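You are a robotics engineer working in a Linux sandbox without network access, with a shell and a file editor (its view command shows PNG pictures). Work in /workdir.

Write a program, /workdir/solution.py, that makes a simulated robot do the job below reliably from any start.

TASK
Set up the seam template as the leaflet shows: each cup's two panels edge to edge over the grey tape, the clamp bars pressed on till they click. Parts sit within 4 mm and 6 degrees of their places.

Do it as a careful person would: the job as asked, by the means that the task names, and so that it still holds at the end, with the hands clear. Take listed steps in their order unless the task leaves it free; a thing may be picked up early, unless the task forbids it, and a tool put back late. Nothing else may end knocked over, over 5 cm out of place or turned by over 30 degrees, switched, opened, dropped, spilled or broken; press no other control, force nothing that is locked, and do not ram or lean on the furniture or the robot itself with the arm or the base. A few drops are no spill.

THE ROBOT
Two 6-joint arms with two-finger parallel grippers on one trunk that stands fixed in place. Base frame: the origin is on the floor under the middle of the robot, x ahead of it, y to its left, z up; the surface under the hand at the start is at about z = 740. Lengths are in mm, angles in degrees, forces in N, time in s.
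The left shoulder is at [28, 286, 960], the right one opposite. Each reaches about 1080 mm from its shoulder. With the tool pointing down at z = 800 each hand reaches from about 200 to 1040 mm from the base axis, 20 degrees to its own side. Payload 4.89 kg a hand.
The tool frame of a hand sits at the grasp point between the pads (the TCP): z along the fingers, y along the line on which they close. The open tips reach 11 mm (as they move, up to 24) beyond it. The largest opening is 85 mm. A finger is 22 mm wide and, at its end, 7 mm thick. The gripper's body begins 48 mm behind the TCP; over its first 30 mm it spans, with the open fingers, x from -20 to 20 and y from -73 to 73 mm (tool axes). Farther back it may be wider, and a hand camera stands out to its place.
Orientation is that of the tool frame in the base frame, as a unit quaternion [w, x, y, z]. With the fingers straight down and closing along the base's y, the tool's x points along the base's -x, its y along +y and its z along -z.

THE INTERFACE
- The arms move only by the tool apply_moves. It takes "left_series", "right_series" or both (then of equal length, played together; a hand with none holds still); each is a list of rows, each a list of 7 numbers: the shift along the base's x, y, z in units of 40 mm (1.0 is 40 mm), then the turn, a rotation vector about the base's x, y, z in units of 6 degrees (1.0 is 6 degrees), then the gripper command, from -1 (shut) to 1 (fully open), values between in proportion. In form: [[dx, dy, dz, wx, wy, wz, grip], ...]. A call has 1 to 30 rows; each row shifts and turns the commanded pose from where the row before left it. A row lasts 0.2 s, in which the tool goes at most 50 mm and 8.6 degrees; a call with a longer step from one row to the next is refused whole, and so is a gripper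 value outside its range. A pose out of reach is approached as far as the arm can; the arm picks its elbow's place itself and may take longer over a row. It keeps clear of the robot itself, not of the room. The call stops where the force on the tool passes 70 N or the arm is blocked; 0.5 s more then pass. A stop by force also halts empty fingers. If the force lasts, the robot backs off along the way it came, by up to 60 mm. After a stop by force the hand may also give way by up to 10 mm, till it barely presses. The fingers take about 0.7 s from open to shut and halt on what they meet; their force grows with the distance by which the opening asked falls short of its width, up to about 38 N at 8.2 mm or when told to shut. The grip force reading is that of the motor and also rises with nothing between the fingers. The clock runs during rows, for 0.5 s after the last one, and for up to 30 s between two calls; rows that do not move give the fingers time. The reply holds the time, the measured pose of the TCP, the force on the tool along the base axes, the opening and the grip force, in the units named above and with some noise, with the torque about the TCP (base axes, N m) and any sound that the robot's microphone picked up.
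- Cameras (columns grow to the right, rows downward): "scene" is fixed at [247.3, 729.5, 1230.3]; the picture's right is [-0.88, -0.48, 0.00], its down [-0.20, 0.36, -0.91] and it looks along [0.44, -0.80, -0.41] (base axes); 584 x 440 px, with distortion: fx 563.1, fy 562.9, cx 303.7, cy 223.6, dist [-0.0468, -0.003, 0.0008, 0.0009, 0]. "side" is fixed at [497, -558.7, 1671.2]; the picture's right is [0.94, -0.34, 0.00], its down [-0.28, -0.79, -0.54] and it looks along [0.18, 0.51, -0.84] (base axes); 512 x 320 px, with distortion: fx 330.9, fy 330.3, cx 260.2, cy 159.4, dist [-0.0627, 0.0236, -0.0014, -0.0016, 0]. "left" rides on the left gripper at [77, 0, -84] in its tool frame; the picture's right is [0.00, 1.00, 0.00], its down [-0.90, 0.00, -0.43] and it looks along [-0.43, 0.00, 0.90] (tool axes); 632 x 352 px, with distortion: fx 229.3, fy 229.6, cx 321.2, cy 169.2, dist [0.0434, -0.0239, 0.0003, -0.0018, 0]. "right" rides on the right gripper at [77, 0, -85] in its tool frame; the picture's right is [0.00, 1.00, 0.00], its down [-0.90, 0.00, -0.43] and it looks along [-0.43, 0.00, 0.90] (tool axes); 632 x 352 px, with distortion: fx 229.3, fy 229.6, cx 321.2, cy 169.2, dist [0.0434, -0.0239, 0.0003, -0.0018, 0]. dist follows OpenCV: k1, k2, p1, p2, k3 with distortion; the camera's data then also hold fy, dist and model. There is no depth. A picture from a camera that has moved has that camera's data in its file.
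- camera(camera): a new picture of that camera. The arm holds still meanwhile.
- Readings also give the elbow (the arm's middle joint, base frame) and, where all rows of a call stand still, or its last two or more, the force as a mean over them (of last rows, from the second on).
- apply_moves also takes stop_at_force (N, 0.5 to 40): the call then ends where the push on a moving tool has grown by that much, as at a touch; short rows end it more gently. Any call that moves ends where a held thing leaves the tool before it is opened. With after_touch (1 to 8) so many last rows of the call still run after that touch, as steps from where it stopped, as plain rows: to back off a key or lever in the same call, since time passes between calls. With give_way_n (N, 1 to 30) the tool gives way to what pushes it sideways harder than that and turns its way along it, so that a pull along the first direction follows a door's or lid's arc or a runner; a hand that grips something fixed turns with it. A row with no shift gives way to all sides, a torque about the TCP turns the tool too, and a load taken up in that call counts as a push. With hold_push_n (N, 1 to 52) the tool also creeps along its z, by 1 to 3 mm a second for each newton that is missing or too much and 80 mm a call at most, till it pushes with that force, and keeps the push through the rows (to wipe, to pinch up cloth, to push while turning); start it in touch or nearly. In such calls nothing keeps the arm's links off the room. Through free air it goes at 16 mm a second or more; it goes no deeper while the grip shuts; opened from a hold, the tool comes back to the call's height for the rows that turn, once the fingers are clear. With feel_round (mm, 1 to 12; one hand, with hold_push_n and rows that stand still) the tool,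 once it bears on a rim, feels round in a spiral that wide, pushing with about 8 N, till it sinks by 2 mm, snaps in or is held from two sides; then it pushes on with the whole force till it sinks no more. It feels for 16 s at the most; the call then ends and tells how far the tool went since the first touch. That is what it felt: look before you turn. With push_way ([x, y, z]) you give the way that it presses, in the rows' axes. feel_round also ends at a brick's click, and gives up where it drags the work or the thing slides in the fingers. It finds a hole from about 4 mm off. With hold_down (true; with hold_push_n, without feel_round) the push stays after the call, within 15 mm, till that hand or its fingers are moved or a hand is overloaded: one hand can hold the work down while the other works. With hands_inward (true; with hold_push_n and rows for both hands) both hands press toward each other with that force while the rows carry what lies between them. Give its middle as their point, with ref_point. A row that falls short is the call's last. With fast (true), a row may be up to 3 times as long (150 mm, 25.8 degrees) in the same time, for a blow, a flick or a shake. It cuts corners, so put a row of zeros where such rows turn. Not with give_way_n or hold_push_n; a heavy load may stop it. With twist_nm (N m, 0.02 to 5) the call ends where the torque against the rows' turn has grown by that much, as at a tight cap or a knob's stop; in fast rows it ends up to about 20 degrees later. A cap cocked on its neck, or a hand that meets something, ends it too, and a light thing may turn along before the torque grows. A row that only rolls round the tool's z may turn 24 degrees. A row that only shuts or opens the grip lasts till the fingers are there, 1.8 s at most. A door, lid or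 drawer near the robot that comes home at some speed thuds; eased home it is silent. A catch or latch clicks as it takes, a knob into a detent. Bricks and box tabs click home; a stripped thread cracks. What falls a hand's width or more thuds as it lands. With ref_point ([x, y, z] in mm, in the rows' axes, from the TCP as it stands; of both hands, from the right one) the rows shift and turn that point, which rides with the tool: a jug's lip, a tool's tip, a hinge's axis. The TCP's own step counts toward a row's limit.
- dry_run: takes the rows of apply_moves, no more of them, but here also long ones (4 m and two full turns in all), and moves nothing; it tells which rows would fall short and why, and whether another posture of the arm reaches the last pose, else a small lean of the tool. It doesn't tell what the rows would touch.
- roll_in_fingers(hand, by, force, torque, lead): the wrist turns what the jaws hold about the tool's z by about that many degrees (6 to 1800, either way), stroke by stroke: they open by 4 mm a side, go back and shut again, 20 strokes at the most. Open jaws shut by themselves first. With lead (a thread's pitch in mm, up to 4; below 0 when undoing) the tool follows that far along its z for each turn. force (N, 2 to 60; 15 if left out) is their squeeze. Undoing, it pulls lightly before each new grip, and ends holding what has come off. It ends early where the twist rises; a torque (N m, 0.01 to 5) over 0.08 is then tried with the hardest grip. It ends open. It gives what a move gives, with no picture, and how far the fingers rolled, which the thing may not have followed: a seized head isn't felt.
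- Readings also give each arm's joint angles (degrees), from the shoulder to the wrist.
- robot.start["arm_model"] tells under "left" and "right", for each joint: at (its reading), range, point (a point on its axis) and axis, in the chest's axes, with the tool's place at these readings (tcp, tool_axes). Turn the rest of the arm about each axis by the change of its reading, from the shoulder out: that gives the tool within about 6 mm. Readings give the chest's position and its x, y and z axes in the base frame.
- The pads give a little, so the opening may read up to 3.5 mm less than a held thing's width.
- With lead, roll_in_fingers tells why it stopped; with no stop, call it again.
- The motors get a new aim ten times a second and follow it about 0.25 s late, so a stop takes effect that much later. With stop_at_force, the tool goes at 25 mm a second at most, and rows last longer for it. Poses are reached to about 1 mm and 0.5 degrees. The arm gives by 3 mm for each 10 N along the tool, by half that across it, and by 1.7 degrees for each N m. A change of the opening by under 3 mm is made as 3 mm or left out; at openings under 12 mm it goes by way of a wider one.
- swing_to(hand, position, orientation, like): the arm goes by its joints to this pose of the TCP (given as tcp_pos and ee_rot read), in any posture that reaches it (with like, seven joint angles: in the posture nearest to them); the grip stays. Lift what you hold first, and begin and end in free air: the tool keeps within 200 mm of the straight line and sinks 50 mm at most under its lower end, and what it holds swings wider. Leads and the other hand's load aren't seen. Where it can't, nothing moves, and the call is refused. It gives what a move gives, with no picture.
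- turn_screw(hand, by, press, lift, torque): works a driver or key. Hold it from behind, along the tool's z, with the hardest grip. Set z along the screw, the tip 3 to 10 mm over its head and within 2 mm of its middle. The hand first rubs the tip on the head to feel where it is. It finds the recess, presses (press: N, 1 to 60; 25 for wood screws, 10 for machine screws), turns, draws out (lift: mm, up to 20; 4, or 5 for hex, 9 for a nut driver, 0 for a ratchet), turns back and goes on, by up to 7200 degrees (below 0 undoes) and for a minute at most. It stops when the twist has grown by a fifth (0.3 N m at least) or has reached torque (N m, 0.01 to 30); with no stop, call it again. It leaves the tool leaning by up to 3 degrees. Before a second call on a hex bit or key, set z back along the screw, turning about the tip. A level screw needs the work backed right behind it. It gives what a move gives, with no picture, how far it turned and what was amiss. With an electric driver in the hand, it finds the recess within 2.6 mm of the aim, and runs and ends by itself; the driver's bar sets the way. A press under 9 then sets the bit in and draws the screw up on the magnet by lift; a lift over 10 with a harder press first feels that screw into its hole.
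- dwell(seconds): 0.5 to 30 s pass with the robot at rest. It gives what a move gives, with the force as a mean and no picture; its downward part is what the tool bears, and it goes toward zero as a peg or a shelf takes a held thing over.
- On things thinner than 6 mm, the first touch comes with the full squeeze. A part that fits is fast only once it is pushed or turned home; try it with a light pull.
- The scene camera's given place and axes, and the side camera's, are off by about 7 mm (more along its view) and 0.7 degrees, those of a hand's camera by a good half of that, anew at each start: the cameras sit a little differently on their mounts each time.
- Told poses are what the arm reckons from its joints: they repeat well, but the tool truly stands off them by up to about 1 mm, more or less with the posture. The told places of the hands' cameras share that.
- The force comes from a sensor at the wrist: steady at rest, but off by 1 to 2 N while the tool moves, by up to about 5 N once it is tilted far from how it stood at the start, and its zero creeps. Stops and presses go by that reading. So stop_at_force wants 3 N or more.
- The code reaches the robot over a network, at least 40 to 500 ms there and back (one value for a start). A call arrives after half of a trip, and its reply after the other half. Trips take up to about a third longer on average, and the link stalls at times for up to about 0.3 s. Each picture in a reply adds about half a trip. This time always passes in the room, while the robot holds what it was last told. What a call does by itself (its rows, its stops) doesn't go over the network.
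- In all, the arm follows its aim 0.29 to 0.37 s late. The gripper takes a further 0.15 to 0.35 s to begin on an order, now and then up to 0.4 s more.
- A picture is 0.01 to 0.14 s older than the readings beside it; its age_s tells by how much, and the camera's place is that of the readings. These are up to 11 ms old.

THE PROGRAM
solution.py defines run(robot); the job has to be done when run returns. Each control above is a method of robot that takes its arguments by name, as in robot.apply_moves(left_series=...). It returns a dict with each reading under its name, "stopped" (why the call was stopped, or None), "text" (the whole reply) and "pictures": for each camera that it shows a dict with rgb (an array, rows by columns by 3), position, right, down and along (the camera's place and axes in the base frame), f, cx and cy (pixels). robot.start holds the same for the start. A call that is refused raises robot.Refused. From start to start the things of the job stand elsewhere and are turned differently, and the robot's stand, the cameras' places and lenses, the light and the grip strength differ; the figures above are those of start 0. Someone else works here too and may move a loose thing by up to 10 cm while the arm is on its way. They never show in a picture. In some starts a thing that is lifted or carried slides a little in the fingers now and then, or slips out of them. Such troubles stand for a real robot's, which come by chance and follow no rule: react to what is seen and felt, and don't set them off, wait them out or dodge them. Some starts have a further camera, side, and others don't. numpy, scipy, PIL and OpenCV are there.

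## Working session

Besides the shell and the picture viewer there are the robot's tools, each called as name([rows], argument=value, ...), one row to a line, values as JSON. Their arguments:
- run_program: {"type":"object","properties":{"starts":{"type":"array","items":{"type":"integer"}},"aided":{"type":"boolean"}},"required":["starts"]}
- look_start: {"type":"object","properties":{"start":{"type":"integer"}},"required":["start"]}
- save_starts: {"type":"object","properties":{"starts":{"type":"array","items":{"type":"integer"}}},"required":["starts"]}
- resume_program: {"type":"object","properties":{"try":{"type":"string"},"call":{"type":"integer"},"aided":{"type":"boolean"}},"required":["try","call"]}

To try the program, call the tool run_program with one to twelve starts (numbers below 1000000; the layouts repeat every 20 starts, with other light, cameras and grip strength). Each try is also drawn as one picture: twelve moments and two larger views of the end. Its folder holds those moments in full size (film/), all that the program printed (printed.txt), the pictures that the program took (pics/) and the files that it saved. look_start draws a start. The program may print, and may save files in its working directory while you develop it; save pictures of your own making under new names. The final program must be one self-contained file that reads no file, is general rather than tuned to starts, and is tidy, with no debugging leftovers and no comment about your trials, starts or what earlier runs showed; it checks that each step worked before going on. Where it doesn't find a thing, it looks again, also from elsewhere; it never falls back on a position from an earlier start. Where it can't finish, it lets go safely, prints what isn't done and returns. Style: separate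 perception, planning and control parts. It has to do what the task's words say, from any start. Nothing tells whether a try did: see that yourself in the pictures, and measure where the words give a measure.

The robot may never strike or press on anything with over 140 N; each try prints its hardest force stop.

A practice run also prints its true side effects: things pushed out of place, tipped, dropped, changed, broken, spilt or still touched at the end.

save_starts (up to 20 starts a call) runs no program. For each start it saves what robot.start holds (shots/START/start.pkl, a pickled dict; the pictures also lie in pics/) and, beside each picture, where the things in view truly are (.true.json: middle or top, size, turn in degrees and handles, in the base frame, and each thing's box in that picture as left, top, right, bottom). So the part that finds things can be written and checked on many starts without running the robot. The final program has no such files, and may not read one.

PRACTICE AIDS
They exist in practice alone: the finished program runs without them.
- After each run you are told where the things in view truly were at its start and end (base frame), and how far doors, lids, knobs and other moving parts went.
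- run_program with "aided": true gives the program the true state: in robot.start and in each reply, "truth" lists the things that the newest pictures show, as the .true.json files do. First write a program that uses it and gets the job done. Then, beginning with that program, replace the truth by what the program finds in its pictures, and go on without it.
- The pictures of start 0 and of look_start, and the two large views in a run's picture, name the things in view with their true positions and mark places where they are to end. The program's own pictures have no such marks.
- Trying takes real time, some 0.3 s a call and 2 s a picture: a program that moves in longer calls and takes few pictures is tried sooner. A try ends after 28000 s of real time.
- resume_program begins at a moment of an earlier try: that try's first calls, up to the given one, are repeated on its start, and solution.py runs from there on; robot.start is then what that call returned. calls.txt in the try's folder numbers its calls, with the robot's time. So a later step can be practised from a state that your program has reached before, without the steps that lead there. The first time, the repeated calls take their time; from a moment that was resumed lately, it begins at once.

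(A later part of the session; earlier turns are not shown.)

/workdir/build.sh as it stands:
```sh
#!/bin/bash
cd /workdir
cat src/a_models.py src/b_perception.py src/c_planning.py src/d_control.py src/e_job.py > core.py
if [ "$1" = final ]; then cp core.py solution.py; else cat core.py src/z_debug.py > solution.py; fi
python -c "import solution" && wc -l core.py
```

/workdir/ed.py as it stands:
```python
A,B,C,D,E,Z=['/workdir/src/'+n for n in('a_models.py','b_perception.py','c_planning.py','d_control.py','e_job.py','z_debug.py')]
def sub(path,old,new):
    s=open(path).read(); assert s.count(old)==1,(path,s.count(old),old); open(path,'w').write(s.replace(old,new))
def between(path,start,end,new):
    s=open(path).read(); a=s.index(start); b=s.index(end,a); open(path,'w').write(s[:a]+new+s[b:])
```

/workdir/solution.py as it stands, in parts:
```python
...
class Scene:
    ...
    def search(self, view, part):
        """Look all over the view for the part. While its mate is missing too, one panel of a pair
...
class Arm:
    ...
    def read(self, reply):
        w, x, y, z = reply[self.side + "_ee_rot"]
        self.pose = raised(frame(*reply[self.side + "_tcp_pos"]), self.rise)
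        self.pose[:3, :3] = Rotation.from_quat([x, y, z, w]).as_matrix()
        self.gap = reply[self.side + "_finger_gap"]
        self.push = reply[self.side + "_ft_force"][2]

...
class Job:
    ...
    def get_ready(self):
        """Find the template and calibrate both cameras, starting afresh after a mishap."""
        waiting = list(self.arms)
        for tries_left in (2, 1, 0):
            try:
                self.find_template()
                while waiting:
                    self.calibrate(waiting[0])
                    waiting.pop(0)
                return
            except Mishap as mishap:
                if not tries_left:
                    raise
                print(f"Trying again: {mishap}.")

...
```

```bash
cd /workdir && sed -n 1,330p src/b_perception.py
```

```text
# ======================================================================================
# Perception
# ======================================================================================

# Edges: points of a model, the pixels found for them, the outward normals there, how many points
# were tried, and by how many pixels each true edge may lie farther in than it was found.
Edges = namedtuple("Edges", "view points pixels normals tried give", defaults=[0.0])
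Fit = namedtuple("Fit", "pose support count edges")
Room = namedtuple("Room", "size culprit")

GOOD_FIT, SURE_FIT = 0.75, 0.9
FEWEST_MARKS = 60

# How far from the camera, and how far beside the board, the parts are looked for.
SIGHT, STRAY = 460.0, 140.0

# How far a fit may take a pose: along x, y and z, then about them.
ON_A_LEVEL = (1.5, 1.5, 0.02, 0.01, 0.01, 1.5)
ANYHOW = (20, 20, 6, 4, 4, 10)
AS_GRIPPED = (1, 1, 0.2, 0.8, 0.8, 0.8)
SLID_IN_GRIP = (8, 1, 1.5, 1.5, 3, 1.5)


class Camera:
    """A hand's camera: its told place on the tool, the error of that, and its white."""

    def __init__(self, picture, tool):
        self.mount = inv(tool) @ told_pose(picture)
        self.correction = np.eye(4)
        self.white = np.full(3, np.percentile(picture["rgb"], 95))

    def centre_on(self, shape, hold):
        """A held part lies midway between the pads; what it seems to be off is the camera's."""
        aside = carry(hold, (*shape.grips[0], shape.tip + 3))[1]
        self.correction = frame(x=-0.6 * np.clip(aside, -1.5, 1.5)) @ self.correction


def told_pose(picture):
    pose = np.eye(4)
    axes = np.column_stack([picture[name] for name in ("right", "down", "along")])
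    pose[:3, :3] = Rotation.from_matrix(axes).as_matrix()
    pose[:3, 3] = picture["position"]
    return pose


class View:
    """One picture of a hand's camera, scaled so that the template's plate is white. The hand
    truly stands higher than told by `rise`."""

    MAX_RADIUS = 1.35

    def __init__(self, picture, camera, gap, rise):
        self.picture, self.camera = picture, camera
        self.told = raised(told_pose(picture), rise)
        self.pose = self.told @ camera.correction
        self.eye = self.pose[:3, 3]
        self.tool = self.told @ inv(camera.mount)
        self.rgb = (picture["rgb"] / camera.white).astype(np.float32)
        self.gap, self.fingers = gap, fingers_at(self.tool, gap)

    def project(self, points, pose=None):
        """Pixels of the points; those outside the lens's good circle fall far off the picture."""
        local = carry(inv(self.pose if pose is None else pose), points)
        depth = np.maximum(local[..., 2], 1e-3)
        x, y = local[..., 0] / depth, local[..., 1] / depth
        k1, k2, p1, p2, k3 = self.picture.get("dist", np.zeros(5))
        r2 = np.minimum(x * x + y * y, 1.2 * self.MAX_RADIUS ** 2)
        gain = 1 + r2 * (k1 + r2 * (k2 + r2 * k3))
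        u = x * gain + 2 * p1 * x * y + p2 * (r2 + 2 * x * x)
        v = y * gain + 2 * p2 * x * y + p1 * (r2 + 2 * y * y)
        f = self.picture["f"]
        return np.stack([f * u + self.picture["cx"],
                         self.picture.get("fy", f) * v + self.picture["cy"]], -1)

    def ground(self, pixels, height):
        """The places on a level plane that these pixels show."""
        f, cx, cy = (self.picture[name] for name in ("f", "cx", "cy"))
        lens = np.array([[f, 0, cx], [0, self.picture.get("fy", f), cy], [0, 0, 1]], float)
        dist = np.array(self.picture.get("dist", np.zeros(5)), float)
        flat = cv2.undistortPoints(pixels[:, None], lens, dist)[:, 0]
        rays = np.c_[flat, np.ones(len(flat))] @ self.pose[:3, :3].T
        return self.eye + rays * (height - self.eye[2]) / rays[:, 2:]

    def entry(self, solids, points, margin):
        """Where the lines of sight to the points first meet one of the solids (1: at the point)."""
        first = np.full(points.shape[:-1], np.inf)
        for prism, pose in solids:
            back = inv(pose)
            entry = prism.entry(carry(back, self.eye), carry(back, points), margin)
            first = np.minimum(first, entry)
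        return first

    def shows(self, points):
        """Which points lie in the picture and clear of the fingers."""
        local = carry(inv(self.pose), points)
        pixels = self.project(points)
        height, width = self.rgb.shape[:2]
        shown = norm(local[..., :2], axis=-1) < self.MAX_RADIUS * local[..., 2]
        shown &= ((pixels > 4) & (pixels < (width - 5, height - 5))).all(-1)
        shown[shown] = np.isinf(self.entry(self.fingers, points[shown], 0.7))
        return shown

    def sample(self, image, pixels):
        grid = np.float32(pixels.reshape(len(pixels), -1, 2))
        values = cv2.remap(image, grid, None, cv2.INTER_CUBIC, borderMode=cv2.BORDER_REPLICATE)
        return values.reshape(pixels.shape[:-1] + image.shape[2:])

    def plan(self, height, cell, radius):
        """The picture laid onto a level plane: the cells' places, colours and which are shown."""
        along = self.pose[:3, 2]
        middle = self.eye + along * (height - self.eye[2]) / along[2]
        steps = np.arange(-radius, radius, cell)
        x, y = np.meshgrid(middle[0] + steps, middle[1] + steps)
        places = np.stack([x, y, np.full_like(x, height)], -1)
        smooth = cv2.GaussianBlur(self.rgb, (0, 0), 0.8)
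        return places, self.sample(smooth, self.project(places)), self.shows(places)


def picture_normals(view, pose, points, tangents, outward):
    """Pixels of edge points, and the unit normals of the edges there, pointing outward."""
    pixels = view.project(carry(pose, points))
    run = view.project(carry(pose, points + 0.1 * tangents)) - pixels
    normals = run[:, ::-1] * (1, -1) / (norm(run, axis=1)[:, None] + 1e-9)
    side = ((view.project(carry(pose, points + 0.1 * outward)) - pixels) * normals).sum(1)
    return pixels, normals * np.where(side < 0, -1, 1)[:, None]


PROFILE_STEP = 0.25


def profiles(view, image, pixels, normals, reach):
    """The image's values across each edge, and their offsets in pixels."""
    offsets = np.arange(-reach - 5, reach + 3.01, PROFILE_STEP)
    across = pixels[:, None] + normals[:, None] * offsets[:, None]
    run = (normals[:, ::-1] * (1, -1))[:, None]
    return np.mean([view.sample(image, across + k * run) for k in (-1, 0, 1)], 0), offsets


def nearest_peaks(response, allowed, offsets, reach, floor):
    """The offset of each row's best allowed peak, near ones preferred, and which rows have one."""
    before, here, after = response[:, :-2], response[:, 1:-1], response[:, 2:]
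    offsets = offsets[1:-1]
    peak = (here >= before) & (here > after) & (here > floor) & (np.abs(offsets) <= reach)
    peak &= np.broadcast_to(allowed, response.shape)[:, 1:-1]
    best = np.where(peak, here * (1 - 0.6 * (offsets / reach) ** 2), -1).argmax(1)
    at = np.arange(len(best)), best
    curve = np.minimum(before[at] - 2 * here[at] + after[at], -1e-9)
    return offsets[best] + PROFILE_STEP * 0.5 * (before[at] - after[at]) / curve, peak[at]


def slope(values, sigma, order=1):
    return gaussian_filter1d(values, sigma / PROFILE_STEP, 1, order) / PROFILE_STEP ** order


def misfit(edges, pose, camera_pose=None):
    pixels = edges.view.project(carry(pose, edges.points), camera_pose)
    outward = ((pixels - edges.pixels) * edges.normals).sum(1)
    return outward - np.clip(outward, -edges.give, 0)


def solve(residuals, start, slack, scale):
    """Robust least squares on pixel residuals; each unknown is held near 0 within its slack."""
    x = np.array(start, float)
    spring = (0.5 / np.asarray(slack, float)) ** 2
    for _ in range(5):
        r = residuals(x)
        jacobian = np.column_stack([(residuals(x + d) - r) / 0.01 for d in 0.01 * np.eye(len(x))])
        weighted = jacobian / (1 + (r / scale) ** 2)[:, None] ** 2
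        x -= np.linalg.solve(weighted.T @ jacobian + np.diag(spring), weighted.T @ r + spring * x)
    return x


def fit_pose(find_edges, views, guess, slack, reaches, pivot=None):
    """Move a model from the guess until its edges lie on those in the views. The slack counts
    along the axes of the pivot, which is the guess itself unless given."""
    pivot = guess if pivot is None else pivot
    rest = inv(pivot) @ guess
    step, pose = np.zeros(6), guess
    for reach in reaches:
        found = [find_edges(view, pose, reach) for view in views]
        if sum(len(edges.points) for edges in found) < 12:
            return Fit(pose, 0.0, sum(edges.tried for edges in found), found)

        def residuals(x):
            return np.concatenate([misfit(edges, pivot @ small_move(x) @ rest) for edges in found])

        step = solve(residuals, step, slack, 0.6 * reach)
        pose = pivot @ small_move(step) @ rest
    tried = sum(edges.tried for edges in found)
    return Fit(pose, (np.abs(residuals(step)) < 1.0).sum() / tried, tried, found)


def best_match(image, draw, yaws):
    """Correlate the image with draw(yaw) for each yaw; give the best score, cell and yaw."""
    results = []
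    for yaw in yaws:
        score = cv2.filter2D(image, -1, draw(yaw), borderType=cv2.BORDER_CONSTANT)
        results.append((score.max(), np.unravel_index(score.argmax(), score.shape), yaw))
    return max(results, key=lambda result: result[0])


def draw_outline(canvas, outline, yaw, cell, value):
    """Fill an outline, turned by yaw about the canvas's middle."""
    turned = carry(frame(yaw=yaw), np.c_[outline, np.zeros(len(outline))])[:, :2]
    corners = np.int32(np.round((turned / cell + len(canvas) // 2) * 16))
    return cv2.fillConvexPoly(canvas, corners, value, shift=4)


# ---- The template ---------------------------------------------------------------------


@lru_cache(maxsize=None)
def template_marks():
    """Points on the print and the border: places, tangents (bright side on the right), lines."""
    marks = []
    for cup in CUPS.values():
        outline = PRINTED_CUP.outline + (0, cup)
        marks += [(a, b, True) for a, b in zip(outline, np.roll(outline, -1, 0))]
        marks += [((88, cup + TAPE_HALF_WIDTH), (-88, cup + TAPE_HALF_WIDTH), False),
                  ((-88, cup - TAPE_HALF_WIDTH), (88, cup - TAPE_HALF_WIDTH), False)]
    marks += [((-90, -195), (-90, 195), False), ((-90, 195), (90, 195), False),
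              ((90, -195), (-90, -195), False)]
    points, tangents, is_line = [], [], []
    for start, end, line in marks:
        row = along_line((*start, 0), (*end, 0), 3.0, 2.0)
        run = np.subtract((*end, 0), (*start, 0))
        if line or run[0] == 0:
            row = row[np.abs(row[:, 1:2] - list(CUPS.values())).min(1) > TAPE_HALF_WIDTH + 2]
        points.append(row)
        tangents += [run / norm(run)] * len(row)
        is_line += [line] * len(row)
    return np.vstack(points), np.array(tangents), np.array(is_line)


def fit_template(views, guess, solids, slack, reaches=(6, 3, 1.5)):
    """Fit the template to the views, leaving out what the solids cover."""
    marks, tangents, is_line = template_marks()

    def find_edges(view, pose, reach):
        places = carry(pose, marks)
        free = view.shows(places)
        free[free] = np.isinf(view.entry(solids, places[free], 3.0))
        if not free.any():
            return Edges(view, marks[free], np.zeros((0, 2)), np.zeros((0, 2)), 0)
        bright_side = np.cross(tangents[free], (0, 0, 1))
        pixels, normals = picture_normals(view, pose, marks[free], tangents[free], bright_side)
        values, offsets = profiles(view, view.rgb[..., 1:].mean(2), pixels, normals, reach)
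        response = np.where(is_line[free, None], slope(values, 1.0, 2), slope(values, 0.7))
        shift, found = nearest_peaks(response / values.max(1)[:, None], True, offsets, reach, 0.02)
        pixels = pixels + normals * shift[:, None]
        return Edges(view, marks[free][found], pixels[found], normals[found], free.sum())

    return fit_pose(find_edges, views, guess, slack, reaches)


def search_template(view, height, solids=(), yaws=range(0, 180, 3)):
    """Look all over a view for the template: a bright plate with three tapes. Give the best fit."""
    cell = 3.0
    places, rgb, shown = view.plan(height, cell, 480)
    light = np.log(np.maximum(rgb[..., 1:].mean(2), 0.05))
    weight = np.float32(shown)

    def band(image, sigma):
        return (cv2.GaussianBlur(image * weight, (0, 0), sigma)
                / (cv2.GaussianBlur(weight, (0, 0), sigma) + 1e-3))

    contrast = np.clip(band(light, 0.6) - band(light, 5), -0.15, 0.15) * weight

    def draw(yaw):
        canvas = np.zeros((161, 161), np.float32)
        draw_outline(canvas, PLATE.outline, yaw, cell, 1.0)
        for cup in CUPS.values():
            draw_outline(canvas, rectangle(-90, 90, cup - 5, cup + 5), yaw, cell, -0.5)
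        return canvas - cv2.GaussianBlur(canvas, (0, 0), 5)

    _, at, yaw = best_match(contrast, draw, yaws)
    fits = [fit_template([view], frame(*places[at], yaw + turn), solids, ANYHOW, (8, 5, 3, 1.5))
            for turn in (0, 180)]
    return max(fits, key=lambda fit: fit.support)


def refind_template(view, guess, solids, slack):
    """Fit the template at the guess, else near it, else wherever the view shows it."""
    for x, y in sorted(product((0, -9, 9), repeat=2), key=norm):
        fit = fit_template([view], guess @ frame(x, y), solids, slack, (8, 5, 3, 1.5))
        if fit.count < FEWEST_MARKS:
            return None
        if fit.support >= GOOD_FIT:
            return fit
    fit = search_template(view, guess[2, 3], solids)
    fit = fit_template([view], levelled(fit.pose, guess[2, 3]), solids, slack)
    return fit if fit.support >= GOOD_FIT and fit.count >= 2 * FEWEST_MARKS else None


def plate_colour(fits):
    """The colour, as the camera gives it, of the bare plate in these fits of the template."""
    x, y = np.meshgrid(np.arange(-60, 61, 10), np.arange(-185, 186, 10))
    colours = []
    for fit in fits:
        view = fit.edges[0].view
        places = carry(fit.pose, np.c_[x.ravel(), y.ravel(), np.zeros(x.size)])
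        colours.append(view.sample(view.picture["rgb"], view.project(places[view.shows(places)])))
    colours = np.vstack(colours).astype(float)
    brightness = colours.mean(1)
    plain = brightness >= np.percentile(brightness, 25)
    tinted = plain & (colours.max(1) <= max(250, np.percentile(colours[plain].max(1), 10)))
    return np.median((colours / brightness[:, None])[tinted], 0) * np.median(brightness[plain])


def is_bare(fit, spot):
    """Whether the view of this fit shows nothing but the template round a spot on it."""
    view = fit.edges[0].view
    places = carry(fit.pose @ spot, list(product(range(-16, 17, 2), range(-12, 13, 2), [0])))
    colours = view.sample(view.picture["rgb"], view.project(places)) / view.camera.white
    return all(colour_mask(colours, colour).mean() < 0.15 for colour in EDGE_RULES)


def fit_mount(fits, height):
    """From fits of the template in several views: the camera's correction, the template's pose
    and the median misfit. The template's height is known; that settles the camera's."""
    guess = levelled(fits[0].pose, height)
    found = [fit.edges[0] for fit in fits]

    def residuals(x):
        pose = guess @ small_move([x[6], x[7], 0, 0, 0, x[8]])
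        return np.concatenate([misfit(edges, pose, edges.view.told @ small_move(x))
                               for edges in found])

    x = np.zeros(9)
    for scale in (20, 5, 1.5):
```

```bash
cd /workdir && sed -n 331,650p src/b_perception.py
```

```text
        x = solve(residuals, x, (4, 4, 4, 0.4, 0.4, 0.4, 50, 50, 10), scale)
    pose = guess @ small_move([x[6], x[7], 0, 0, 0, x[8]])
    return small_move(x), pose, np.percentile(np.abs(residuals(x)), 85)


# ---- Panels and bars ------------------------------------------------------------------

# For each colour: a mix of red, green and blue that falls at a part's edge, the least that it
# is inside the edge, the most that it is outside, whether the sides look like the top, and by
# how many pixels blur makes the part look larger.
EdgeRule = namedtuple("EdgeRule", "mix inside outside with_sides swell")
EDGE_RULES = {"black": EdgeRule((-1 / 3, -1 / 3, -1 / 3), -0.28, 0.0, True, -0.25),
              "beige": EdgeRule((1, 0, -1), 0.14, 1.0, False, 0.15),
              "pink": EdgeRule((1, -1, 0), 0.13, 1.0, False, 0.15),
              "blue": EdgeRule((-0.5, -0.5, 1), 0.06, 0.07, True, 0.15)}


def colour_mask(rgb, colour):
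    """Which of these white-balanced colours are the named one."""
    red, green, blue = np.moveaxis(np.maximum(rgb, 0) + 0.02, -1, 0)
    if colour == "blue":
        return (blue > 1.45 * red) & (blue > 1.2 * green) & (blue > red + 0.1)
    if colour == "pink":
        return (red > 0.3) & (red > 1.22 * green) & (blue > 0.94 * green)
    if colour == "beige":
        return (red > 0.3) & (red > 1.06 * green) & (blue < 0.9 * green)
    return (green < 0.32) & (2 * green < red + blue + 0.012) & (np.abs(blue - red) < 0.07)


def face_shares(view, scene, part, pose):
    """The share of the part's top that the view shows, and the share of that with its colour."""
    prism = part.shape.prisms[-1]
    middle = prism.corners.mean(0)
    places = carry(pose, np.vstack([middle + k * (prism.points - middle) for k in (0.3, 0.65)]))
    seen = view.shows(places) & (view.entry(scene.solids(part), places, 0.0) > 1)
    if not seen.any():
        return 0.0, 0.0
    colours = view.sample(cv2.blur(view.rgb, (3, 3)), view.project(places[seen]))
    return seen.mean(), colour_mask(colours, part.colour).mean()


@lru_cache(maxsize=None)
def top_face(prism):
    return Prism(prism.outline, prism.top - 0.1, prism.top)


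def silhouette(prisms, eye):
    """The edge points that plainly bound these prisms as seen from the eye: places, tangents
    and outward directions."""
    rims = []
    for prism in prisms:
        rim = prism.rim(eye)
        outer = np.ones(len(rim[0]), bool)
        for other in prisms:
            if other is not prism:
                outer &= np.isinf(other.entry(eye, rim[0], 3.0))
        rims.append([column[outer] for column in rim])
    return [np.vstack(column) for column in zip(*rims)]


def give_at_print(view, scene, part, pixels):
    """A panel blends with the printed outline of its colour, so that an edge that shows there
    may truly lie as far in as the line's inner side. Give that distance in pixels, else 0."""
    if part.shape is BAR:
        return np.zeros(len(pixels))
    cup = scene.template @ frame(y=CUPS[part.colour])
    places = view.ground(pixels, cup[2, 3])
    scale = view.picture["f"] / norm(places - view.eye, axis=1)
    beyond = PRINTED_CUP.plan_distance(carry(inv(cup), places)) * scale
    half_band = PRINT_HALF_WIDTH * scale + 1.3
    return np.where(np.abs(beyond) < half_band, beyond + half_band, 0.0)


def fit_part(views, scene, part, guess, slack, reaches=(6, 3, 1.5), pivot=None):
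    """Fit a part's outline, leaving out where other parts hide it or look like it."""
    rule = EDGE_RULES[part.colour]
    prisms = part.shape.prisms if rule.with_sides else [top_face(part.shape.prisms[0])]
    solids, alike = scene.solids(part), scene.solids(part, part.colour)
    margin = 0.0 if part.shape is BAR else 2.0
    images = {view: view.rgb @ np.float32(rule.mix) for view in views}

    def find_edges(view, pose, reach):
        points, tangents, outward = silhouette(prisms, carry(inv(pose), view.eye))
        places = carry(pose, points)
        free = view.shows(places) & (view.entry(solids, places, margin) > 0.995)
        free &= np.isinf(view.entry(alike, places, 2.0))
        if not free.any():
            return Edges(view, points[free], np.zeros((0, 2)), np.zeros((0, 2)), 0)
        pixels, normals = picture_normals(view, pose, points[free], tangents[free], outward[free])
        values, offsets = profiles(view, images[view], pixels, normals, reach)
        level = slope(values, 0.7, 0)
        deep, inner, outer = (np.roll(level, round(by / PROFILE_STEP), 1) for by in (4, 2.5, -2.5))
        likely = (np.minimum(deep, inner) > rule.inside) & (outer < rule.outside)
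        shift, found = nearest_peaks(-slope(values, 0.7), likely, offsets, reach, 0.015)
        pixels = pixels + normals * np.where(found, shift - rule.swell, 0.7)[:, None]
        give = give_at_print(view, scene, part, pixels)
        return Edges(view, points[free][found], pixels[found], normals[found],
                     (found | (give == 0)).sum(), give[found])

    fit = fit_pose(find_edges, views, guess, slack, reaches, pivot)
    coloured = face_shares(views[0], scene, part, fit.pose)[1]
    shaded = 0.3 if part.held else 0.0
    return fit if fit.count >= 25 and coloured >= 0.6 - shaded else fit._replace(support=0.0)


def search_part(view, scene, part):
    """Guesses of the part's pose from a view, the likeliest first, leaving out the known parts."""
    cell, height = 2.0, scene.template[2, 3] + (BOARD.top if part.shape is BAR else PLATE.top)
    places, rgb, shown = view.plan(height + 5, cell, min(1.6 * (view.eye[2] - height), 420))
    marked = colour_mask(rgb, part.colour) & shown
    shown[marked] = np.isinf(view.entry(scene.solids(part), places[marked], 3.0))
    evidence = np.float32(np.where(marked, 1, -1) * shown)
    prism = part.shape.prisms[0]
    size = 2 * int(np.abs(prism.outline).max() / cell + 8) + 1

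    @lru_cache(maxsize=None)
    def draw(yaw):
        inside = draw_outline(np.zeros((size, size), np.float32), prism.outline, yaw, cell, 1.0)
        ring = cv2.dilate(inside, np.ones((11, 11))) - cv2.dilate(inside, np.ones((3, 3)))
        return 0.5 * (inside / inside.sum() - ring / ring.sum())

    yaws = range(0, 180, 4) if part.shape is BAR else range(0, 360, 5)
    for _ in range(3):
        if (evidence > 0).sum() * cell ** 2 < 0.4 * cv2.contourArea(np.float32(prism.outline)):
            return
        score, at, yaw = best_match(evidence, draw, yaws)
        if score < 0.45:
            return
        guess = frame(*places[at][:2], height, yaw)
        yield guess
        evidence[prism.plan_distance(carry(inv(guess), places)) < 3] = 0


# ---- The scene ------------------------------------------------------------------------


class Scene:
    """What is known of the template and the loose parts, brought up to date by each view."""

    def __init__(self):
        self.template = None
        self.pairs = {colour: (Part(WIDE, colour), Part(SLIM, colour)) for colour in CUPS}
        self.bars = [Part(BAR, "blue") for _ in SEATS]
        self.parts = [panel for pair in self.pairs.values() for panel in pair] + self.bars

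    def others(self, part=None):
        return [other for other in self.parts if other.pose is not None and other is not part]

    def solids(self, but=None, colour=None):
        """The solids of the known parts but one, of any colour or of the given one."""
        return [solid for part in self.others(but) if colour in (None, part.colour)
                for solid in part.solids()]

    def doubt(self):
        """Something may have moved the loose parts a little: they all need a new close look."""
        for part in self.parts:
            part.checked = False

    def on_template(self, part):
        """The part's pose in the template's frame."""
        return inv(self.template) @ part.pose

    def is_over(self, prism, place, margin=0.0):
        return prism.plan_distance(carry(inv(self.template), place)) <= margin

    def surface_under(self, place):
        """The height of the plate, the board or the table there, in the template's frame."""
        tops = [prism.top for prism in (PLATE, BOARD) if self.is_over(prism, place)]
        return max(tops, default=BOARD.bottom)

    def room_for(self, solids, part):
        """How much room the solids have beside what stands higher than their undersides, and
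        the part that leaves them the least (None for the template). The given part doesn't
        count."""
        things = [(other, solid) for other in self.others(part) for solid in other.solids()]
        things += [(None, (prism, self.template @ place)) for prism, place in FIXTURES]
        boxes = np.array([box_round(thing) for _, thing in things])
        rooms = [Room(20.0, None)]
        for solid in solids:
            low, high = box_round(solid)
            nearby = ((boxes[:, 1] > low - (20, 20, -1.5)) & (boxes[:, 0] < high + 20)).all(1)
            rooms += [Room(clearance(solid, thing), owner)
                      for owner, thing in compress(things, nearby)]
        return min(rooms, key=lambda room: room.size)

    def lies_free(self, part, pose):
        """Whether the part, resting at this pose, has one flat surface under it and no more."""
        corners = part.corners(pose)
        height = corners[:, 2].min() - self.template[2, 3]
        return (all(abs(self.surface_under(corner) - height) < 1 for corner in corners)
                and self.room_for(part.solids(pose), part).size > -2)

    def update(self, view):
        """Parts that went astray are looked for first, as they may hide others."""
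        self.track_template(view)
        self.search_missing(view, [part for part in self.parts if part.last_pose is not None])
        doubtful = [part for part in self.others() if not self.track(view, part)]
        for part in doubtful:
            part.lose()
        self.search_missing(view, [part for part in self.parts
                                   if part in doubtful or part.last_pose is None])
        for part in doubtful:
            if part.pose is None and face_shares(view, self, part, part.last_pose)[1] > 0.7:
                part.pose = part.last_pose

    def track_template(self, view):
        """Refit the template; what lies on it goes along."""
        fit = refind_template(view, self.template, self.solids(), ON_A_LEVEL)
        if fit is None:
            return
        pose = levelled(fit.pose, self.template[2, 3])
        for part in self.others():
            if not part.held and self.is_over(PLATE, part.middle()):
                part.pose = pose @ self.on_template(part)
        self.template = pose

    def track(self, view, part):
        """False if the view speaks against the part's place. Its colour tells that; a panel on
        the template that is seen from close by is also followed by its edges."""
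        if part.held or part.clamped:
            return True
        seen, coloured = face_shares(view, self, part, part.pose)
        if seen < 0.65:
            return True
        sight = view.eye - part.middle()
        close = norm(sight) < 210 and sight[2] > norm(sight[:2])
        if part.shape is BAR or not (close and self.is_over(PLATE, part.middle())):
            return coloured > 0.45
        fit = fit_part([view], self, part, part.pose, ON_A_LEVEL)
        if fit.support < GOOD_FIT:
            fit = self.locate([view], part, part.pose)
        if fit.support >= GOOD_FIT and not is_near(fit.pose, part.pose, 3.0, 3.0):
            part.pose, part.checked = fit.pose, False
        return fit.support >= GOOD_FIT

    def bears_out(self, view, bar):
        """Whether the view shows the bar where it is taken to be, with neither end standing up."""
        level, free = (fit_part([view], self, bar, bar.pose, slack)
                       for slack in (ON_A_LEVEL, ANYHOW))
        ends = carry(inv(bar.pose) @ free.pose, [(-PIN_ALONG, 0, 0), (PIN_ALONG, 0, 0)])
        return (level.support >= 0.5 and ends[:, 2].max() < ALLOWED_SHIFT
                and is_near(level.pose, bar.pose, ALLOWED_SHIFT, ALLOWED_TURN))

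    def search(self, view, part):
        """Look all over the view for the part. While its mate is missing too, one panel of a pair
        could be taken for the other, so the fit then has to be sure."""
        lone = all(mate.pose is None for mate in self.pairs.get(part.colour, ()))
        least = SURE_FIT if lone and part.shape is not BAR else GOOD_FIT
        for guess in search_part(view, self, part):
            fit = self.locate([view], part, guess)
            middle = part.middle(fit.pose)
            if (fit.support >= least and view.shows(part.corners(fit.pose)).mean() >= 0.7
                    and norm(middle - view.eye) < SIGHT and self.is_over(BOARD, middle, STRAY)):
                part.pose, part.checked = fit.pose, False
                return True
        return False

    def search_missing(self, view, parts):
        fruitless = set()
        for part in sorted(parts, key=lambda part: part.shape is not BAR):
            kind = part.shape.name, part.colour
            if part.pose is None and kind not in fruitless and not self.search(view, part):
                fruitless.add(kind)

    def levels_for(self, part, pose):
        """The heights at which the part may rest about there, the likeliest first. Beside the
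        plate, the panels are kept on risers as high as the plate."""
        place = part.middle(pose)
        if not self.is_over(BOARD, place):
            levels = BOARD.bottom, BOARD.top
        elif self.is_over(PLATE, place):
            levels = PLATE.top, PIN_SHOULDER
        else:
            levels = (BOARD.top, PLATE.top) if part.shape is BAR else (PLATE.top, BOARD.top)
        return self.template[2, 3] + np.array(levels)

    def locate(self, views, part, guess):
        """Fit a part: resting on the likeliest surface, unless it fits much better otherwise. A
        bar's shaded sides can make it seem rolled, so one that lies free is taken to rest."""
        best, starts, reaches = None, [guess], (9, 6, 4, 2.5, 1.5)
        levels = self.levels_for(part, guess)
        rests = [(level, 0, np.eye(4)) for level in levels]
        if part.shape is BAR:
            rests += [(levels[0], turn, ON_ITS_SIDE) for turn in (0, 180)]
        for level, turn, attitude in rests:
            start = part.resting(level, yaw_of(guess) + turn, attitude, views[0].eye,
                                 part.middle(guess))
            fit = fit_part(views, self, part, start, ON_A_LEVEL, reaches, levelled(start, level))
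            starts.append(fit.pose)
            if best is None or fit.support > best.support + 0.06:
                best = fit
            if best.support > 0.94:
                break
        if best.support >= SURE_FIT:
            return best
        fits = [fit_part(views, self, part, start, ANYHOW, reaches) for start in starts]
        free = max((fit for fit in fits if part.corners(fit.pose)[:, 2].min() > levels.min() - 11
                    and part.middle(fit.pose)[2] > levels.min() - 2),
                   key=lambda fit: fit.support, default=best)
        if (is_near(free.pose, best.pose, 2.5, 3.0)
                or part.shape is BAR and best.support > 0.6 and self.lies_free(part, best.pose)):
            return best._replace(support=max(best.support, free.support))
        return free if free.support > best.support + 0.1 else best

    def locate_held(self, view, part):
        """Fit a part in the fingers, where it may have slid or swung; None if it isn't there."""
        pivot = view.tool @ frame(z=tip_reach(view.gap) - 3)
        best = fit_part([view], self, part, part.pose, AS_GRIPPED, (4, 2.5, 1.5), pivot)
        for slide, swing in sorted(product((0, -8, 8), (0, -9, 9, -18, 18)), key=norm):
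            if best.support >= SURE_FIT:
                break
            guess = pivot @ frame(x=slide, pitch=swing) @ inv(pivot) @ part.pose
            fit = fit_part([view], self, part, guess, SLID_IN_GRIP, (8, 5, 3, 1.5), pivot)
            if fit.support > best.support + 0.08:
                best = fit
        return best.pose if best.support >= GOOD_FIT else None
```

```bash
cd /workdir && python - <<'EOF'
from ed import *
sub(E, '''        except Mishap as mishap:
            print(f"Giving up: {mishap}.")
''', '''        except Exception as trouble:
            print(f"Giving up: {trouble}.")
''')
EOF
./build.sh final; awk 'length>100{print FILENAME": "FNR": "length}' src/[a-e]_*.py; python -m pyflakes solution.py 2>&1 | head; python - <<'EOF'
import ast,re,collections
src=open('/workdir/solution.py').read()
tree=ast.parse(src)
names=set()
for n in ast.walk(tree):
    if isinstance(n,(ast.FunctionDef,ast.ClassDef)): names.add(n.name)
for n in tree.body:
    if isinstance(n,ast.Assign):
        for t in n.targets:
            for m in ast.walk(t):
                if isinstance(m,ast.Name): names.add(m.id)
    if isinstance(n,(ast.Import,ast.ImportFrom)):
        for a in n.names: names.add(a.asname or a.name)
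for name in sorted(names):
    c=len(re.findall(r'\b'+re.escape(name)+r'\b',src))
    if c<2: print('unused',name)
attrs=collections.Counter(re.findall(r'\.(\w+)',src))
for n in ast.walk(tree):
    if isinstance(n,ast.Attribute) and isinstance(n.ctx,ast.Store):
        loads=[m for m in ast.walk(tree) if isinstance(m,ast.Attribute) and m.attr==n.attr and isinstance(m.ctx,ast.Load)]
        if not loads: print('attr never read',n.attr)
print([l for l in src.splitlines() if re.search(r'open\(|pickle|truth|debug|trial|start \d', l)])
EOF
```

```text
1889 core.py
python3.13: No module named pyflakes
unused __str__
[]
```

run_program(starts=[1000,1001,1002,1003,1004,1005,1006,1007,1008,1009])

```text
start 1000: the program ran to its end; ended at 623 s after 289 calls; force stops 0; side effects: none; picture: runs/024_start1000/film.png
truly, at the start (base frame, mm): wide cup panel middle [795.0, 225.0, 758.0], turned -90.0 degrees; slim cup panel middle [795.0, -415.0, 758.0], turned -90.0 degrees; wide cup panel middle [795.0, 325.0, 758.0], turned -90.0 degrees; slim cup panel middle [640.0, -365.0, 758.0], turned -90.0 degrees; wide cup panel middle [640.0, 275.0, 758.0], turned -90.0 degrees; slim cup panel middle [795.0, -315.0, 758.0], turned -90.0 degrees; clamp bar middle [662.0, 60.0, 757.0], turned 0.0 degrees; clamp bar middle [662.0, -150.0, 757.0], turned 0.0 degrees; clamp bar middle [620.0, 60.0, 757.0], turned 0.0 degrees; clamp bar middle [610.0, -286.0, 757.0], turned -108.0 degrees; clamp bar middle [541.0, 102.0, 749.0], turned 176.0 degrees; clamp bar middle [578.0, -150.0, 757.0], turned 0.0 degrees
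truly, at the end (base frame, mm): wide cup panel middle [784.0, 112.0, 758.0], turned -90.0 degrees; slim cup panel middle [786.0, 65.0, 758.0], turned -90.0 degrees; wide cup panel middle [787.0, -18.0, 758.0], turned -90.0 degrees; slim cup panel middle [786.0, -66.0, 758.0], turned -90.0 degrees; wide cup panel middle [787.0, -148.0, 758.0], turned -90.0 degrees; slim cup panel middle [786.0, -196.0, 758.0], turned -90.0 degrees; clamp bar middle [785.0, -153.0, 771.0], turned 90.0 degrees; clamp bar middle [785.0, -67.0, 771.0], turned 90.0 degrees; clamp bar middle [785.0, -197.0, 771.0], turned -90.0 degrees; clamp bar middle [785.0, 63.0, 771.0], turned -90.0 degrees; clamp bar middle [785.0, 107.0, 771.0], turned 90.0 degrees; clamp bar middle [785.0, -23.0, 771.0], turned 90.0 degrees
Trying again: the fingers did not close on the clamp bar.
The template is set up.

start 1001: the program ran to its end; ended at 607 s after 288 calls; force stops 0; side effects: none; picture: runs/024_start1001/film.png
truly, at the start (base frame, mm): wide cup panel middle [795.0, 275.0, 758.0], turned -90.0 degrees; slim cup panel middle [795.0, -365.0, 758.0], turned -90.0 degrees; wide cup panel middle [795.0, 375.0, 758.0], turned -90.0 degrees; slim cup panel middle [640.0, -315.0, 758.0], turned -90.0 degrees; wide cup panel middle [640.0, 325.0, 758.0], turned -90.0 degrees; slim cup panel middle [795.0, -265.0, 758.0], turned -90.0 degrees; clamp bar middle [662.0, 110.0, 757.0], turned 0.0 degrees; clamp bar middle [662.0, -100.0, 757.0], turned 0.0 degrees; clamp bar middle [620.0, 110.0, 757.0], turned 0.0 degrees; clamp bar middle [620.0, -100.0, 757.0], turned 0.0 degrees; clamp bar middle [569.0, 62.0, 757.0], turned -166.0 degrees; clamp bar middle [548.0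, -127.0, 755.0], turned 171.0 degrees; seam template board middle [720.0, 5.0, 748.0], turned -90.0 degrees; seam template middle [785.0, 5.0, 759.0], turned -90.0 degrees
truly, at the end (base frame, mm): wide cup panel middle [785.0, 162.0, 758.0], turned -89.0 degrees; slim cup panel middle [785.0, 115.0, 758.0], turned -89.0 degrees; wide cup panel middle [787.0, 33.0, 758.0], turned -90.0 degrees; slim cup panel middle [786.0, -15.0, 758.0], turned -90.0 degrees; wide cup panel middle [788.0, -97.0, 758.0], turned -90.0 degrees; slim cup panel middle [785.0, -145.0, 758.0], turned -90.0 degrees; clamp bar middle [785.0, -147.0, 771.0], turned 90.0 degrees; clamp bar middle [785.0, -103.0, 771.0], turned 90.0 degrees; clamp bar middle [785.0, 113.0, 771.0], turned 90.0 degrees; clamp bar middle [785.0, -17.0, 771.0], turned 90.0 degrees; clamp bar middle [785.0, 157.0, 771.0], turned -90.0 degrees; clamp bar middle [785.0, 27.0, 771.0], turned 90.0 degrees
Trying again: the beige wide panel has left the fingers.
The template is set up.

start 1002: the program ran to its end; ended at 586 s after 275 calls; force stops 0; side effects: none; picture: runs/024_start1002/film.png
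truly, at the start (base frame, mm): wide cup panel middle [795.0, 275.0, 758.0], turned -90.0 degrees; slim cup panel middle [795.0, -365.0, 758.0], turned -90.0 degrees; wide cup panel middle [795.0, 375.0, 758.0], turned -90.0 degrees; slim cup panel middle [640.0, -315.0, 758.0], turned -90.0 degrees; wide cup panel middle [640.0, 325.0, 758.0], turned -90.0 degrees; slim cup panel middle [795.0, -265.0, 758.0], turned -90.0 degrees; clamp bar middle [662.0, 110.0, 757.0], turned 0.0 degrees; clamp bar middle [662.0, -100.0, 757.0], turned 0.0 degrees; clamp bar middle [620.0, 110.0, 757.0], turned 0.0 degrees; clamp bar middle [620.0, -100.0, 757.0], turned 0.0 degrees; clamp bar middle [578.0, 110.0, 757.0], turned 0.0 degrees; clamp bar middle [578.0, -100.0, 757.0], turned 0.0 degrees; seam template board middle [720.0, 5.0, 748.0], turned -90.0 degrees; seam template middle [785.0, 5.0, 759.0], turned -90.0 degrees
truly, at the end (base frame, mm): wide cup panel middle [784.0, 162.0, 758.0], turned -90.0 degrees; slim cup panel middle [786.0, 114.0, 758.0], turned -90.0 degrees; wide cup panel middle [787.0, 33.0, 758.0], turned -90.0 degrees; slim cup panel middle [785.0, -15.0, 758.0], turned -90.0 degrees; wide cup panel middle [785.0, -97.0, 758.0], turned -90.0 degrees; slim cup panel middle [786.0, -145.0, 758.0], turned -90.0 degrees; clamp bar middle [785.0, -147.0, 771.0], turned 90.0 degrees; clamp bar middle [785.0, -103.0, 771.0], turned 90.0 degrees; clamp bar middle [785.0, 113.0, 771.0], turned 90.0 degrees; clamp bar middle [785.0, -17.0, 771.0], turned 90.0 degrees; clamp bar middle [785.0, 157.0, 771.0], turned 90.0 degrees; clamp bar middle [785.0, 27.0, 771.0], turned 90.0 degrees
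The template is set up.

start 1003: the program ran to its end; ended at 645 s after 290 calls; force stops 0; side effects: none; picture: runs/024_start1003/film.png
truly, at the start (base frame, mm): wide cup panel middle [795.0, 275.0, 758.0], turned -90.0 degrees; slim cup panel middle [795.0, -365.0, 758.0], turned -90.0 degrees; wide cup panel middle [795.0, 375.0, 758.0], turned -90.0 degrees; slim cup panel middle [640.0, -315.0, 758.0], turned -90.0 degrees; wide cup panel middle [640.0, 325.0, 758.0], turned -90.0 degrees; slim cup panel middle [795.0, -265.0, 758.0], turned -90.0 degrees; clamp bar middle [662.0, 110.0, 757.0], turned 0.0 degrees; clamp bar middle [662.0, -100.0, 757.0], turned 0.0 degrees; clamp bar middle [620.0, 110.0, 757.0], turned 0.0 degrees; clamp bar middle [620.0, -100.0, 757.0], turned 0.0 degrees; clamp bar middle [578.0, 110.0, 757.0], turned 0.0 degrees; clamp bar middle [552.0, -114.0, 755.0], turned 9.0 degrees; seam template board middle [720.0, 5.0, 748.0], turned -90.0 degrees; seam template middle [785.0, 5.0, 759.0], turned -90.0 degrees; seam template leaflet middle [1025.0, 122.0, 873.0], turned -89.0 degrees
truly, at the end (base frame, mm): wide cup panel middle [784.0, 163.0, 758.0], turned -90.0 degrees; slim cup panel middle [786.0, 115.0, 758.0], turned -90.0 degrees; wide cup panel middle [787.0, 32.0, 758.0], turned -90.0 degrees; slim cup panel middle [785.0, -15.0, 758.0], turned -90.0 degrees; wide cup panel middle [784.0, -97.0, 758.0], turned -90.0 degrees; slim cup panel middle [786.0, -145.0, 758.0], turned -90.0 degrees; clamp bar middle [785.0, -147.0, 771.0], turned 90.0 degrees; clamp bar middle [785.0, -103.0, 771.0], turned 90.0 degrees; clamp bar middle [785.0, 113.0, 771.0], turned -90.0 degrees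; clamp bar middle [785.0, -17.0, 771.0], turned -90.0 degrees; clamp bar middle [785.0, 157.0, 771.0], turned 90.0 degrees; clamp bar middle [785.0, 27.0, 771.0], turned 90.0 degrees
The template is set up.

start 1004: the program ran to its end; ended at 672 s after 274 calls; force stops 0; side effects: none; picture: runs/024_start1004/film.png
truly, at the start (base frame, mm): wide cup panel middle [695.0, 275.0, 758.0], turned -90.0 degrees; slim cup panel middle [695.0, -365.0, 758.0], turned -90.0 degrees; wide cup panel middle [695.0, 375.0, 758.0], turned -90.0 degrees; slim cup panel middle [540.0, -315.0, 758.0], turned -90.0 degrees; wide cup panel middle [540.0, 325.0, 758.0], turned -90.0 degrees; slim cup panel middle [695.0, -265.0, 758.0], turned -90.0 degrees; clamp bar middle [562.0, 110.0, 757.0], turned 0.0 degrees; clamp bar middle [562.0, -100.0, 757.0], turned 0.0 degrees; clamp bar middle [520.0, 110.0, 757.0], turned 0.0 degrees; clamp bar middle [525.0, -126.0, 757.0], turned -177.0 degrees; clamp bar middle [478.0, 110.0, 757.0], turned 0.0 degrees; clamp bar middle [478.0, -100.0, 757.0], turned 0.0 degrees; seam template board middle [620.0, 5.0, 748.0], turned -90.0 degrees; seam template middle [685.0, 5.0, 759.0], turned -90.0 degrees
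truly, at the end (base frame, mm): wide cup panel middle [684.0, 163.0, 758.0], turned -90.0 degrees; slim cup panel middle [685.0, 115.0, 758.0], turned -90.0 degrees; wide cup panel middle [686.0, 33.0, 758.0], turned -90.0 degrees; slim cup panel middle [686.0, -15.0, 758.0], turned -90.0 degrees; wide cup panel middle [686.0, -97.0, 758.0], turned -89.0 degrees; slim cup panel middle [685.0, -145.0, 758.0], turned -89.0 degrees; clamp bar middle [685.0, -147.0, 771.0], turned 90.0 degrees; clamp bar middle [685.0, -103.0, 771.0], turned 90.0 degrees; clamp bar middle [685.0, 113.0, 771.0], turned 90.0 degrees; clamp bar middle [685.0, -17.0, 771.0], turned -90.0 degrees; clamp bar middle [685.0, 157.0, 771.0], turned 90.0 degrees; clamp bar middle [685.0, 27.0, 771.0], turned 90.0 degrees
The template is set up.

start 1005: the program ran to its end; ended at 576 s after 288 calls; force stops 0; side effects: none; picture: runs/024_start1005/film.png
truly, at the start (base frame, mm): wide cup panel middle [795.0, 275.0, 758.0], turned -90.0 degrees; slim cup panel middle [795.0, -365.0, 758.0], turned -90.0 degrees; wide cup panel middle [795.0, 375.0, 758.0], turned -90.0 degrees; slim cup panel middle [640.0, -315.0, 758.0], turned -90.0 degrees; wide cup panel middle [640.0, 325.0, 758.0], turned -90.0 degrees; slim cup panel middle [795.0, -265.0, 758.0], turned -90.0 degrees; clamp bar middle [655.0, 80.0, 757.0], turned -178.0 degrees; clamp bar middle [662.0, -100.0, 757.0], turned 0.0 degrees; clamp bar middle [620.0, 110.0, 757.0], turned 0.0 degrees; clamp bar middle [620.0, -100.0, 757.0], turned 0.0 degrees; clamp bar middle [578.0, 110.0, 757.0], turned 0.0 degrees; clamp bar middle [586.0, -74.0, 757.0], turned 0.0 degrees; seam template board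 middle [720.0, 5.0, 748.0], turned -90.0 degrees; seam template middle [785.0, 5.0, 759.0], turned -90.0 degrees
truly, at the end (base frame, mm): wide cup panel middle [785.0, 163.0, 758.0], turned -89.0 degrees; slim cup panel middle [785.0, 115.0, 758.0], turned -89.0 degrees; wide cup panel middle [788.0, 33.0, 758.0], turned -90.0 degrees; slim cup panel middle [786.0, -15.0, 758.0], turned -90.0 degrees; wide cup panel middle [787.0, -97.0, 758.0], turned -90.0 degrees; slim cup panel middle [786.0, -145.0, 758.0], turned -90.0 degrees; clamp bar middle [785.0, -147.0, 771.0], turned -90.0 degrees; clamp bar middle [785.0, -103.0, 771.0], turned 90.0 degrees; clamp bar middle [785.0, 113.0, 771.0], turned 90.0 degrees; clamp bar middle [785.0, -17.0, 771.0], turned 90.0 degrees; clamp bar middle [785.0, 157.0, 771.0], turned 90.0 degrees; clamp bar middle [785.0, 27.0, 771.0], turned 90.0 degrees
The template is set up.

start 1006: the program ran to its end; ended at 650 s after 284 calls; force stops 0; side effects: none; picture: runs/024_start1006/film.png
truly, at the start (base frame, mm): wide cup panel middle [795.0, 325.0, 758.0], turned -90.0 degrees; slim cup panel middle [795.0, -315.0, 758.0], turned -90.0 degrees; wide cup panel middle [795.0, 425.0, 758.0], turned -90.0 degrees; slim cup panel middle [640.0, -265.0, 758.0], turned -90.0 degrees; wide cup panel middle [640.0, 375.0, 758.0], turned -90.0 degrees; slim cup panel middle [795.0, -215.0, 758.0], turned -90.0 degrees; clamp bar middle [662.0, 160.0, 757.0], turned 0.0 degrees; clamp bar middle [662.0, -50.0, 757.0], turned 0.0 degrees; clamp bar middle [623.0, 213.0, 757.0], turned -174.0 degrees; clamp bar middle [620.0, -50.0, 757.0], turned 0.0 degrees; clamp bar middle [578.0, 160.0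, 757.0], turned 0.0 degrees; clamp bar middle [578.0, -50.0, 757.0], turned 0.0 degrees; seam template board middle [720.0, 55.0, 748.0], turned -90.0 degrees; seam template middle [785.0, 55.0, 759.0], turned -90.0 degrees; seam template leaflet middle [1034.0, 167.0, 873.0], turned -81.0 degrees
truly, at the end (base frame, mm): wide cup panel middle [785.0, 214.0, 758.0], turned -90.0 degrees; slim cup panel middle [785.0, 166.0, 758.0], turned -90.0 degrees; wide cup panel middle [787.0, 82.0, 758.0], turned -90.0 degrees; slim cup panel middle [785.0, 35.0, 758.0], turned -90.0 degrees; wide cup panel middle [786.0, -47.0, 758.0], turned -90.0 degrees; slim cup panel middle [785.0, -95.0, 758.0], turned -90.0 degrees; clamp bar middle [785.0, 77.0, 771.0], turned -90.0 degrees; clamp bar middle [785.0, -97.0, 771.0], turned 90.0 degrees; clamp bar middle [785.0, 163.0, 771.0], turned -90.0 degrees; clamp bar middle [785.0, -53.0, 771.0], turned 90.0 degrees; clamp bar middle [785.0, 207.0, 771.0], turned 90.0 degrees; clamp bar middle [785.0, 33.0, 771.0], turned 90.0 degrees
The template is set up.

start 1007: the program ran to its end; ended at 600 s after 274 calls; force stops 0; side effects: none; picture: runs/024_start1007/film.png
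truly, at the start (base frame, mm): wide cup panel middle [745.0, 325.0, 758.0], turned -90.0 degrees; slim cup panel middle [745.0, -315.0, 758.0], turned -90.0 degrees; wide cup panel middle [745.0, 425.0, 758.0], turned -90.0 degrees; slim cup panel middle [590.0, -265.0, 758.0], turned -90.0 degrees; wide cup panel middle [590.0, 375.0, 758.0], turned -90.0 degrees; slim cup panel middle [745.0, -215.0, 758.0], turned -90.0 degrees; clamp bar middle [613.0, -25.0, 757.0], turned 2.0 degrees; clamp bar middle [493.0, -1.0, 749.0], turned 176.0 degrees; clamp bar middle [580.0, 244.0, 757.0], turned -174.0 degrees; clamp bar middle [570.0, -50.0, 757.0], turned 0.0 degrees; clamp bar middle [521.0, 179.0, 757.0], turned 173.0 degrees; clamp bar middle [558.0, -183.0, 757.0], turned 90.0 degrees; seam template board middle [670.0, 55.0, 748.0], turned -90.0 degrees; seam template middle [735.0, 55.0, 759.0], turned -90.0 degrees; seam template leaflet middle [979.0, 93.0, 873.0], turned -92.0 degrees
truly, at the end (base frame, mm): wide cup panel middle [734.0, 214.0, 758.0], turned -89.0 degrees; slim cup panel middle [735.0, 165.0, 758.0], turned -89.0 degrees; wide cup panel middle [737.0, 82.0, 758.0], turned -90.0 degrees; slim cup panel middle [736.0, 35.0, 758.0], turned -90.0 degrees; wide cup panel middle [738.0, -47.0, 758.0], turned -90.0 degrees; slim cup panel middle [735.0, -95.0, 758.0], turned -90.0 degrees; clamp bar middle [735.0, -97.0, 771.0], turned 90.0 degrees; clamp bar middle [735.0, 77.0, 771.0], turned 90.0 degrees; clamp bar middle [735.0, 163.0, 771.0], turned -90.0 degrees; clamp bar middle [735.0, -53.0, 771.0], turned 90.0 degrees; clamp bar middle [735.0, 207.0, 771.0], turned 90.0 degrees; clamp bar middle [735.0, 33.0, 771.0], turned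 90.0 degrees; seam template board middle [670.0, 55.0, 748.0], turned -90.0 degrees
The template is set up.

start 1008: the program ran to its end; ended at 615 s after 281 calls; force stops 0; side effects: none; picture: runs/024_start1008/film.png
truly, at the start (base frame, mm): wide cup panel middle [795.0, 325.0, 758.0], turned -90.0 degrees; slim cup panel middle [795.0, -315.0, 758.0], turned -90.0 degrees; wide cup panel middle [795.0, 425.0, 758.0], turned -90.0 degrees; slim cup panel middle [640.0, -265.0, 758.0], turned -90.0 degrees; wide cup panel middle [640.0, 375.0, 758.0], turned -90.0 degrees; slim cup panel middle [795.0, -215.0, 758.0], turned -90.0 degrees; clamp bar middle [662.0, 160.0, 757.0], turned 0.0 degrees; clamp bar middle [662.0, -50.0, 757.0], turned 0.0 degrees; clamp bar middle [614.0, 298.0, 757.0], turned 100.0 degrees; clamp bar middle [620.0, -50.0, 757.0], turned 0.0 degrees; clamp bar middle [607.0, 157.0, 757.0], turned 9.0 degrees; clamp bar middle [578.0, -50.0, 757.0], turned 0.0 degrees
truly, at the end (base frame, mm): wide cup panel middle [784.0, 212.0, 758.0], turned -90.0 degrees; slim cup panel middle [785.0, 165.0, 758.0], turned -90.0 degrees; wide cup panel middle [785.0, 82.0, 758.0], turned -90.0 degrees; slim cup panel middle [785.0, 35.0, 758.0], turned -90.0 degrees; wide cup panel middle [785.0, -47.0, 758.0], turned -90.0 degrees; slim cup panel middle [786.0, -95.0, 758.0], turned -90.0 degrees; clamp bar middle [785.0, 77.0, 771.0], turned 90.0 degrees; clamp bar middle [785.0, -97.0, 771.0], turned 90.0 degrees; clamp bar middle [785.0, 207.0, 771.0], turned 90.0 degrees; clamp bar middle [785.0, -53.0, 771.0], turned 90.0 degrees; clamp bar middle [785.0, 163.0, 771.0], turned 90.0 degrees; clamp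 bar middle [785.0, 33.0, 771.0], turned 90.0 degrees
The template is set up.

start 1009: the program ran to its end; ended at 645 s after 274 calls; force stops 0; side effects: none; picture: runs/024_start1009/film.png
truly, at the start (base frame, mm): wide cup panel middle [695.0, 275.0, 758.0], turned -90.0 degrees; slim cup panel middle [695.0, -365.0, 758.0], turned -90.0 degrees; wide cup panel middle [695.0, 375.0, 758.0], turned -90.0 degrees; slim cup panel middle [540.0, -315.0, 758.0], turned -90.0 degrees; wide cup panel middle [540.0, 325.0, 758.0], turned -90.0 degrees; slim cup panel middle [695.0, -265.0, 758.0], turned -90.0 degrees; clamp bar middle [562.0, 110.0, 757.0], turned 0.0 degrees; clamp bar middle [562.0, -100.0, 757.0], turned 0.0 degrees; clamp bar middle [520.0, 110.0, 757.0], turned 0.0 degrees; clamp bar middle [520.0, -100.0, 757.0], turned 0.0 degrees; clamp bar middle [478.0, 110.0, 757.0], turned 0.0 degrees; clamp bar middle [478.0, -100.0, 757.0], turned 0.0 degrees; seam template board middle [620.0, 5.0, 748.0], turned -90.0 degrees; seam template middle [685.0, 5.0, 759.0], turned -90.0 degrees
truly, at the end (base frame, mm): wide cup panel middle [684.0, 163.0, 758.0], turned -90.0 degrees; slim cup panel middle [685.0, 115.0, 758.0], turned -90.0 degrees; wide cup panel middle [686.0, 33.0, 758.0], turned -90.0 degrees; slim cup panel middle [685.0, -15.0, 758.0], turned -90.0 degrees; wide cup panel middle [687.0, -96.0, 758.0], turned -89.0 degrees; slim cup panel middle [685.0, -144.0, 758.0], turned -89.0 degrees; clamp bar middle [685.0, -147.0, 771.0], turned 90.0 degrees; clamp bar middle [685.0, -103.0, 771.0], turned -90.0 degrees; clamp bar middle [684.0, 113.0, 771.0], turned 90.0 degrees; clamp bar middle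 [685.0, -17.0, 771.0], turned 90.0 degrees; clamp bar middle [684.0, 157.0, 771.0], turned 90.0 degrees; clamp bar middle [685.0, 27.0, 771.0], turned 90.0 degrees
The template is set up.
```

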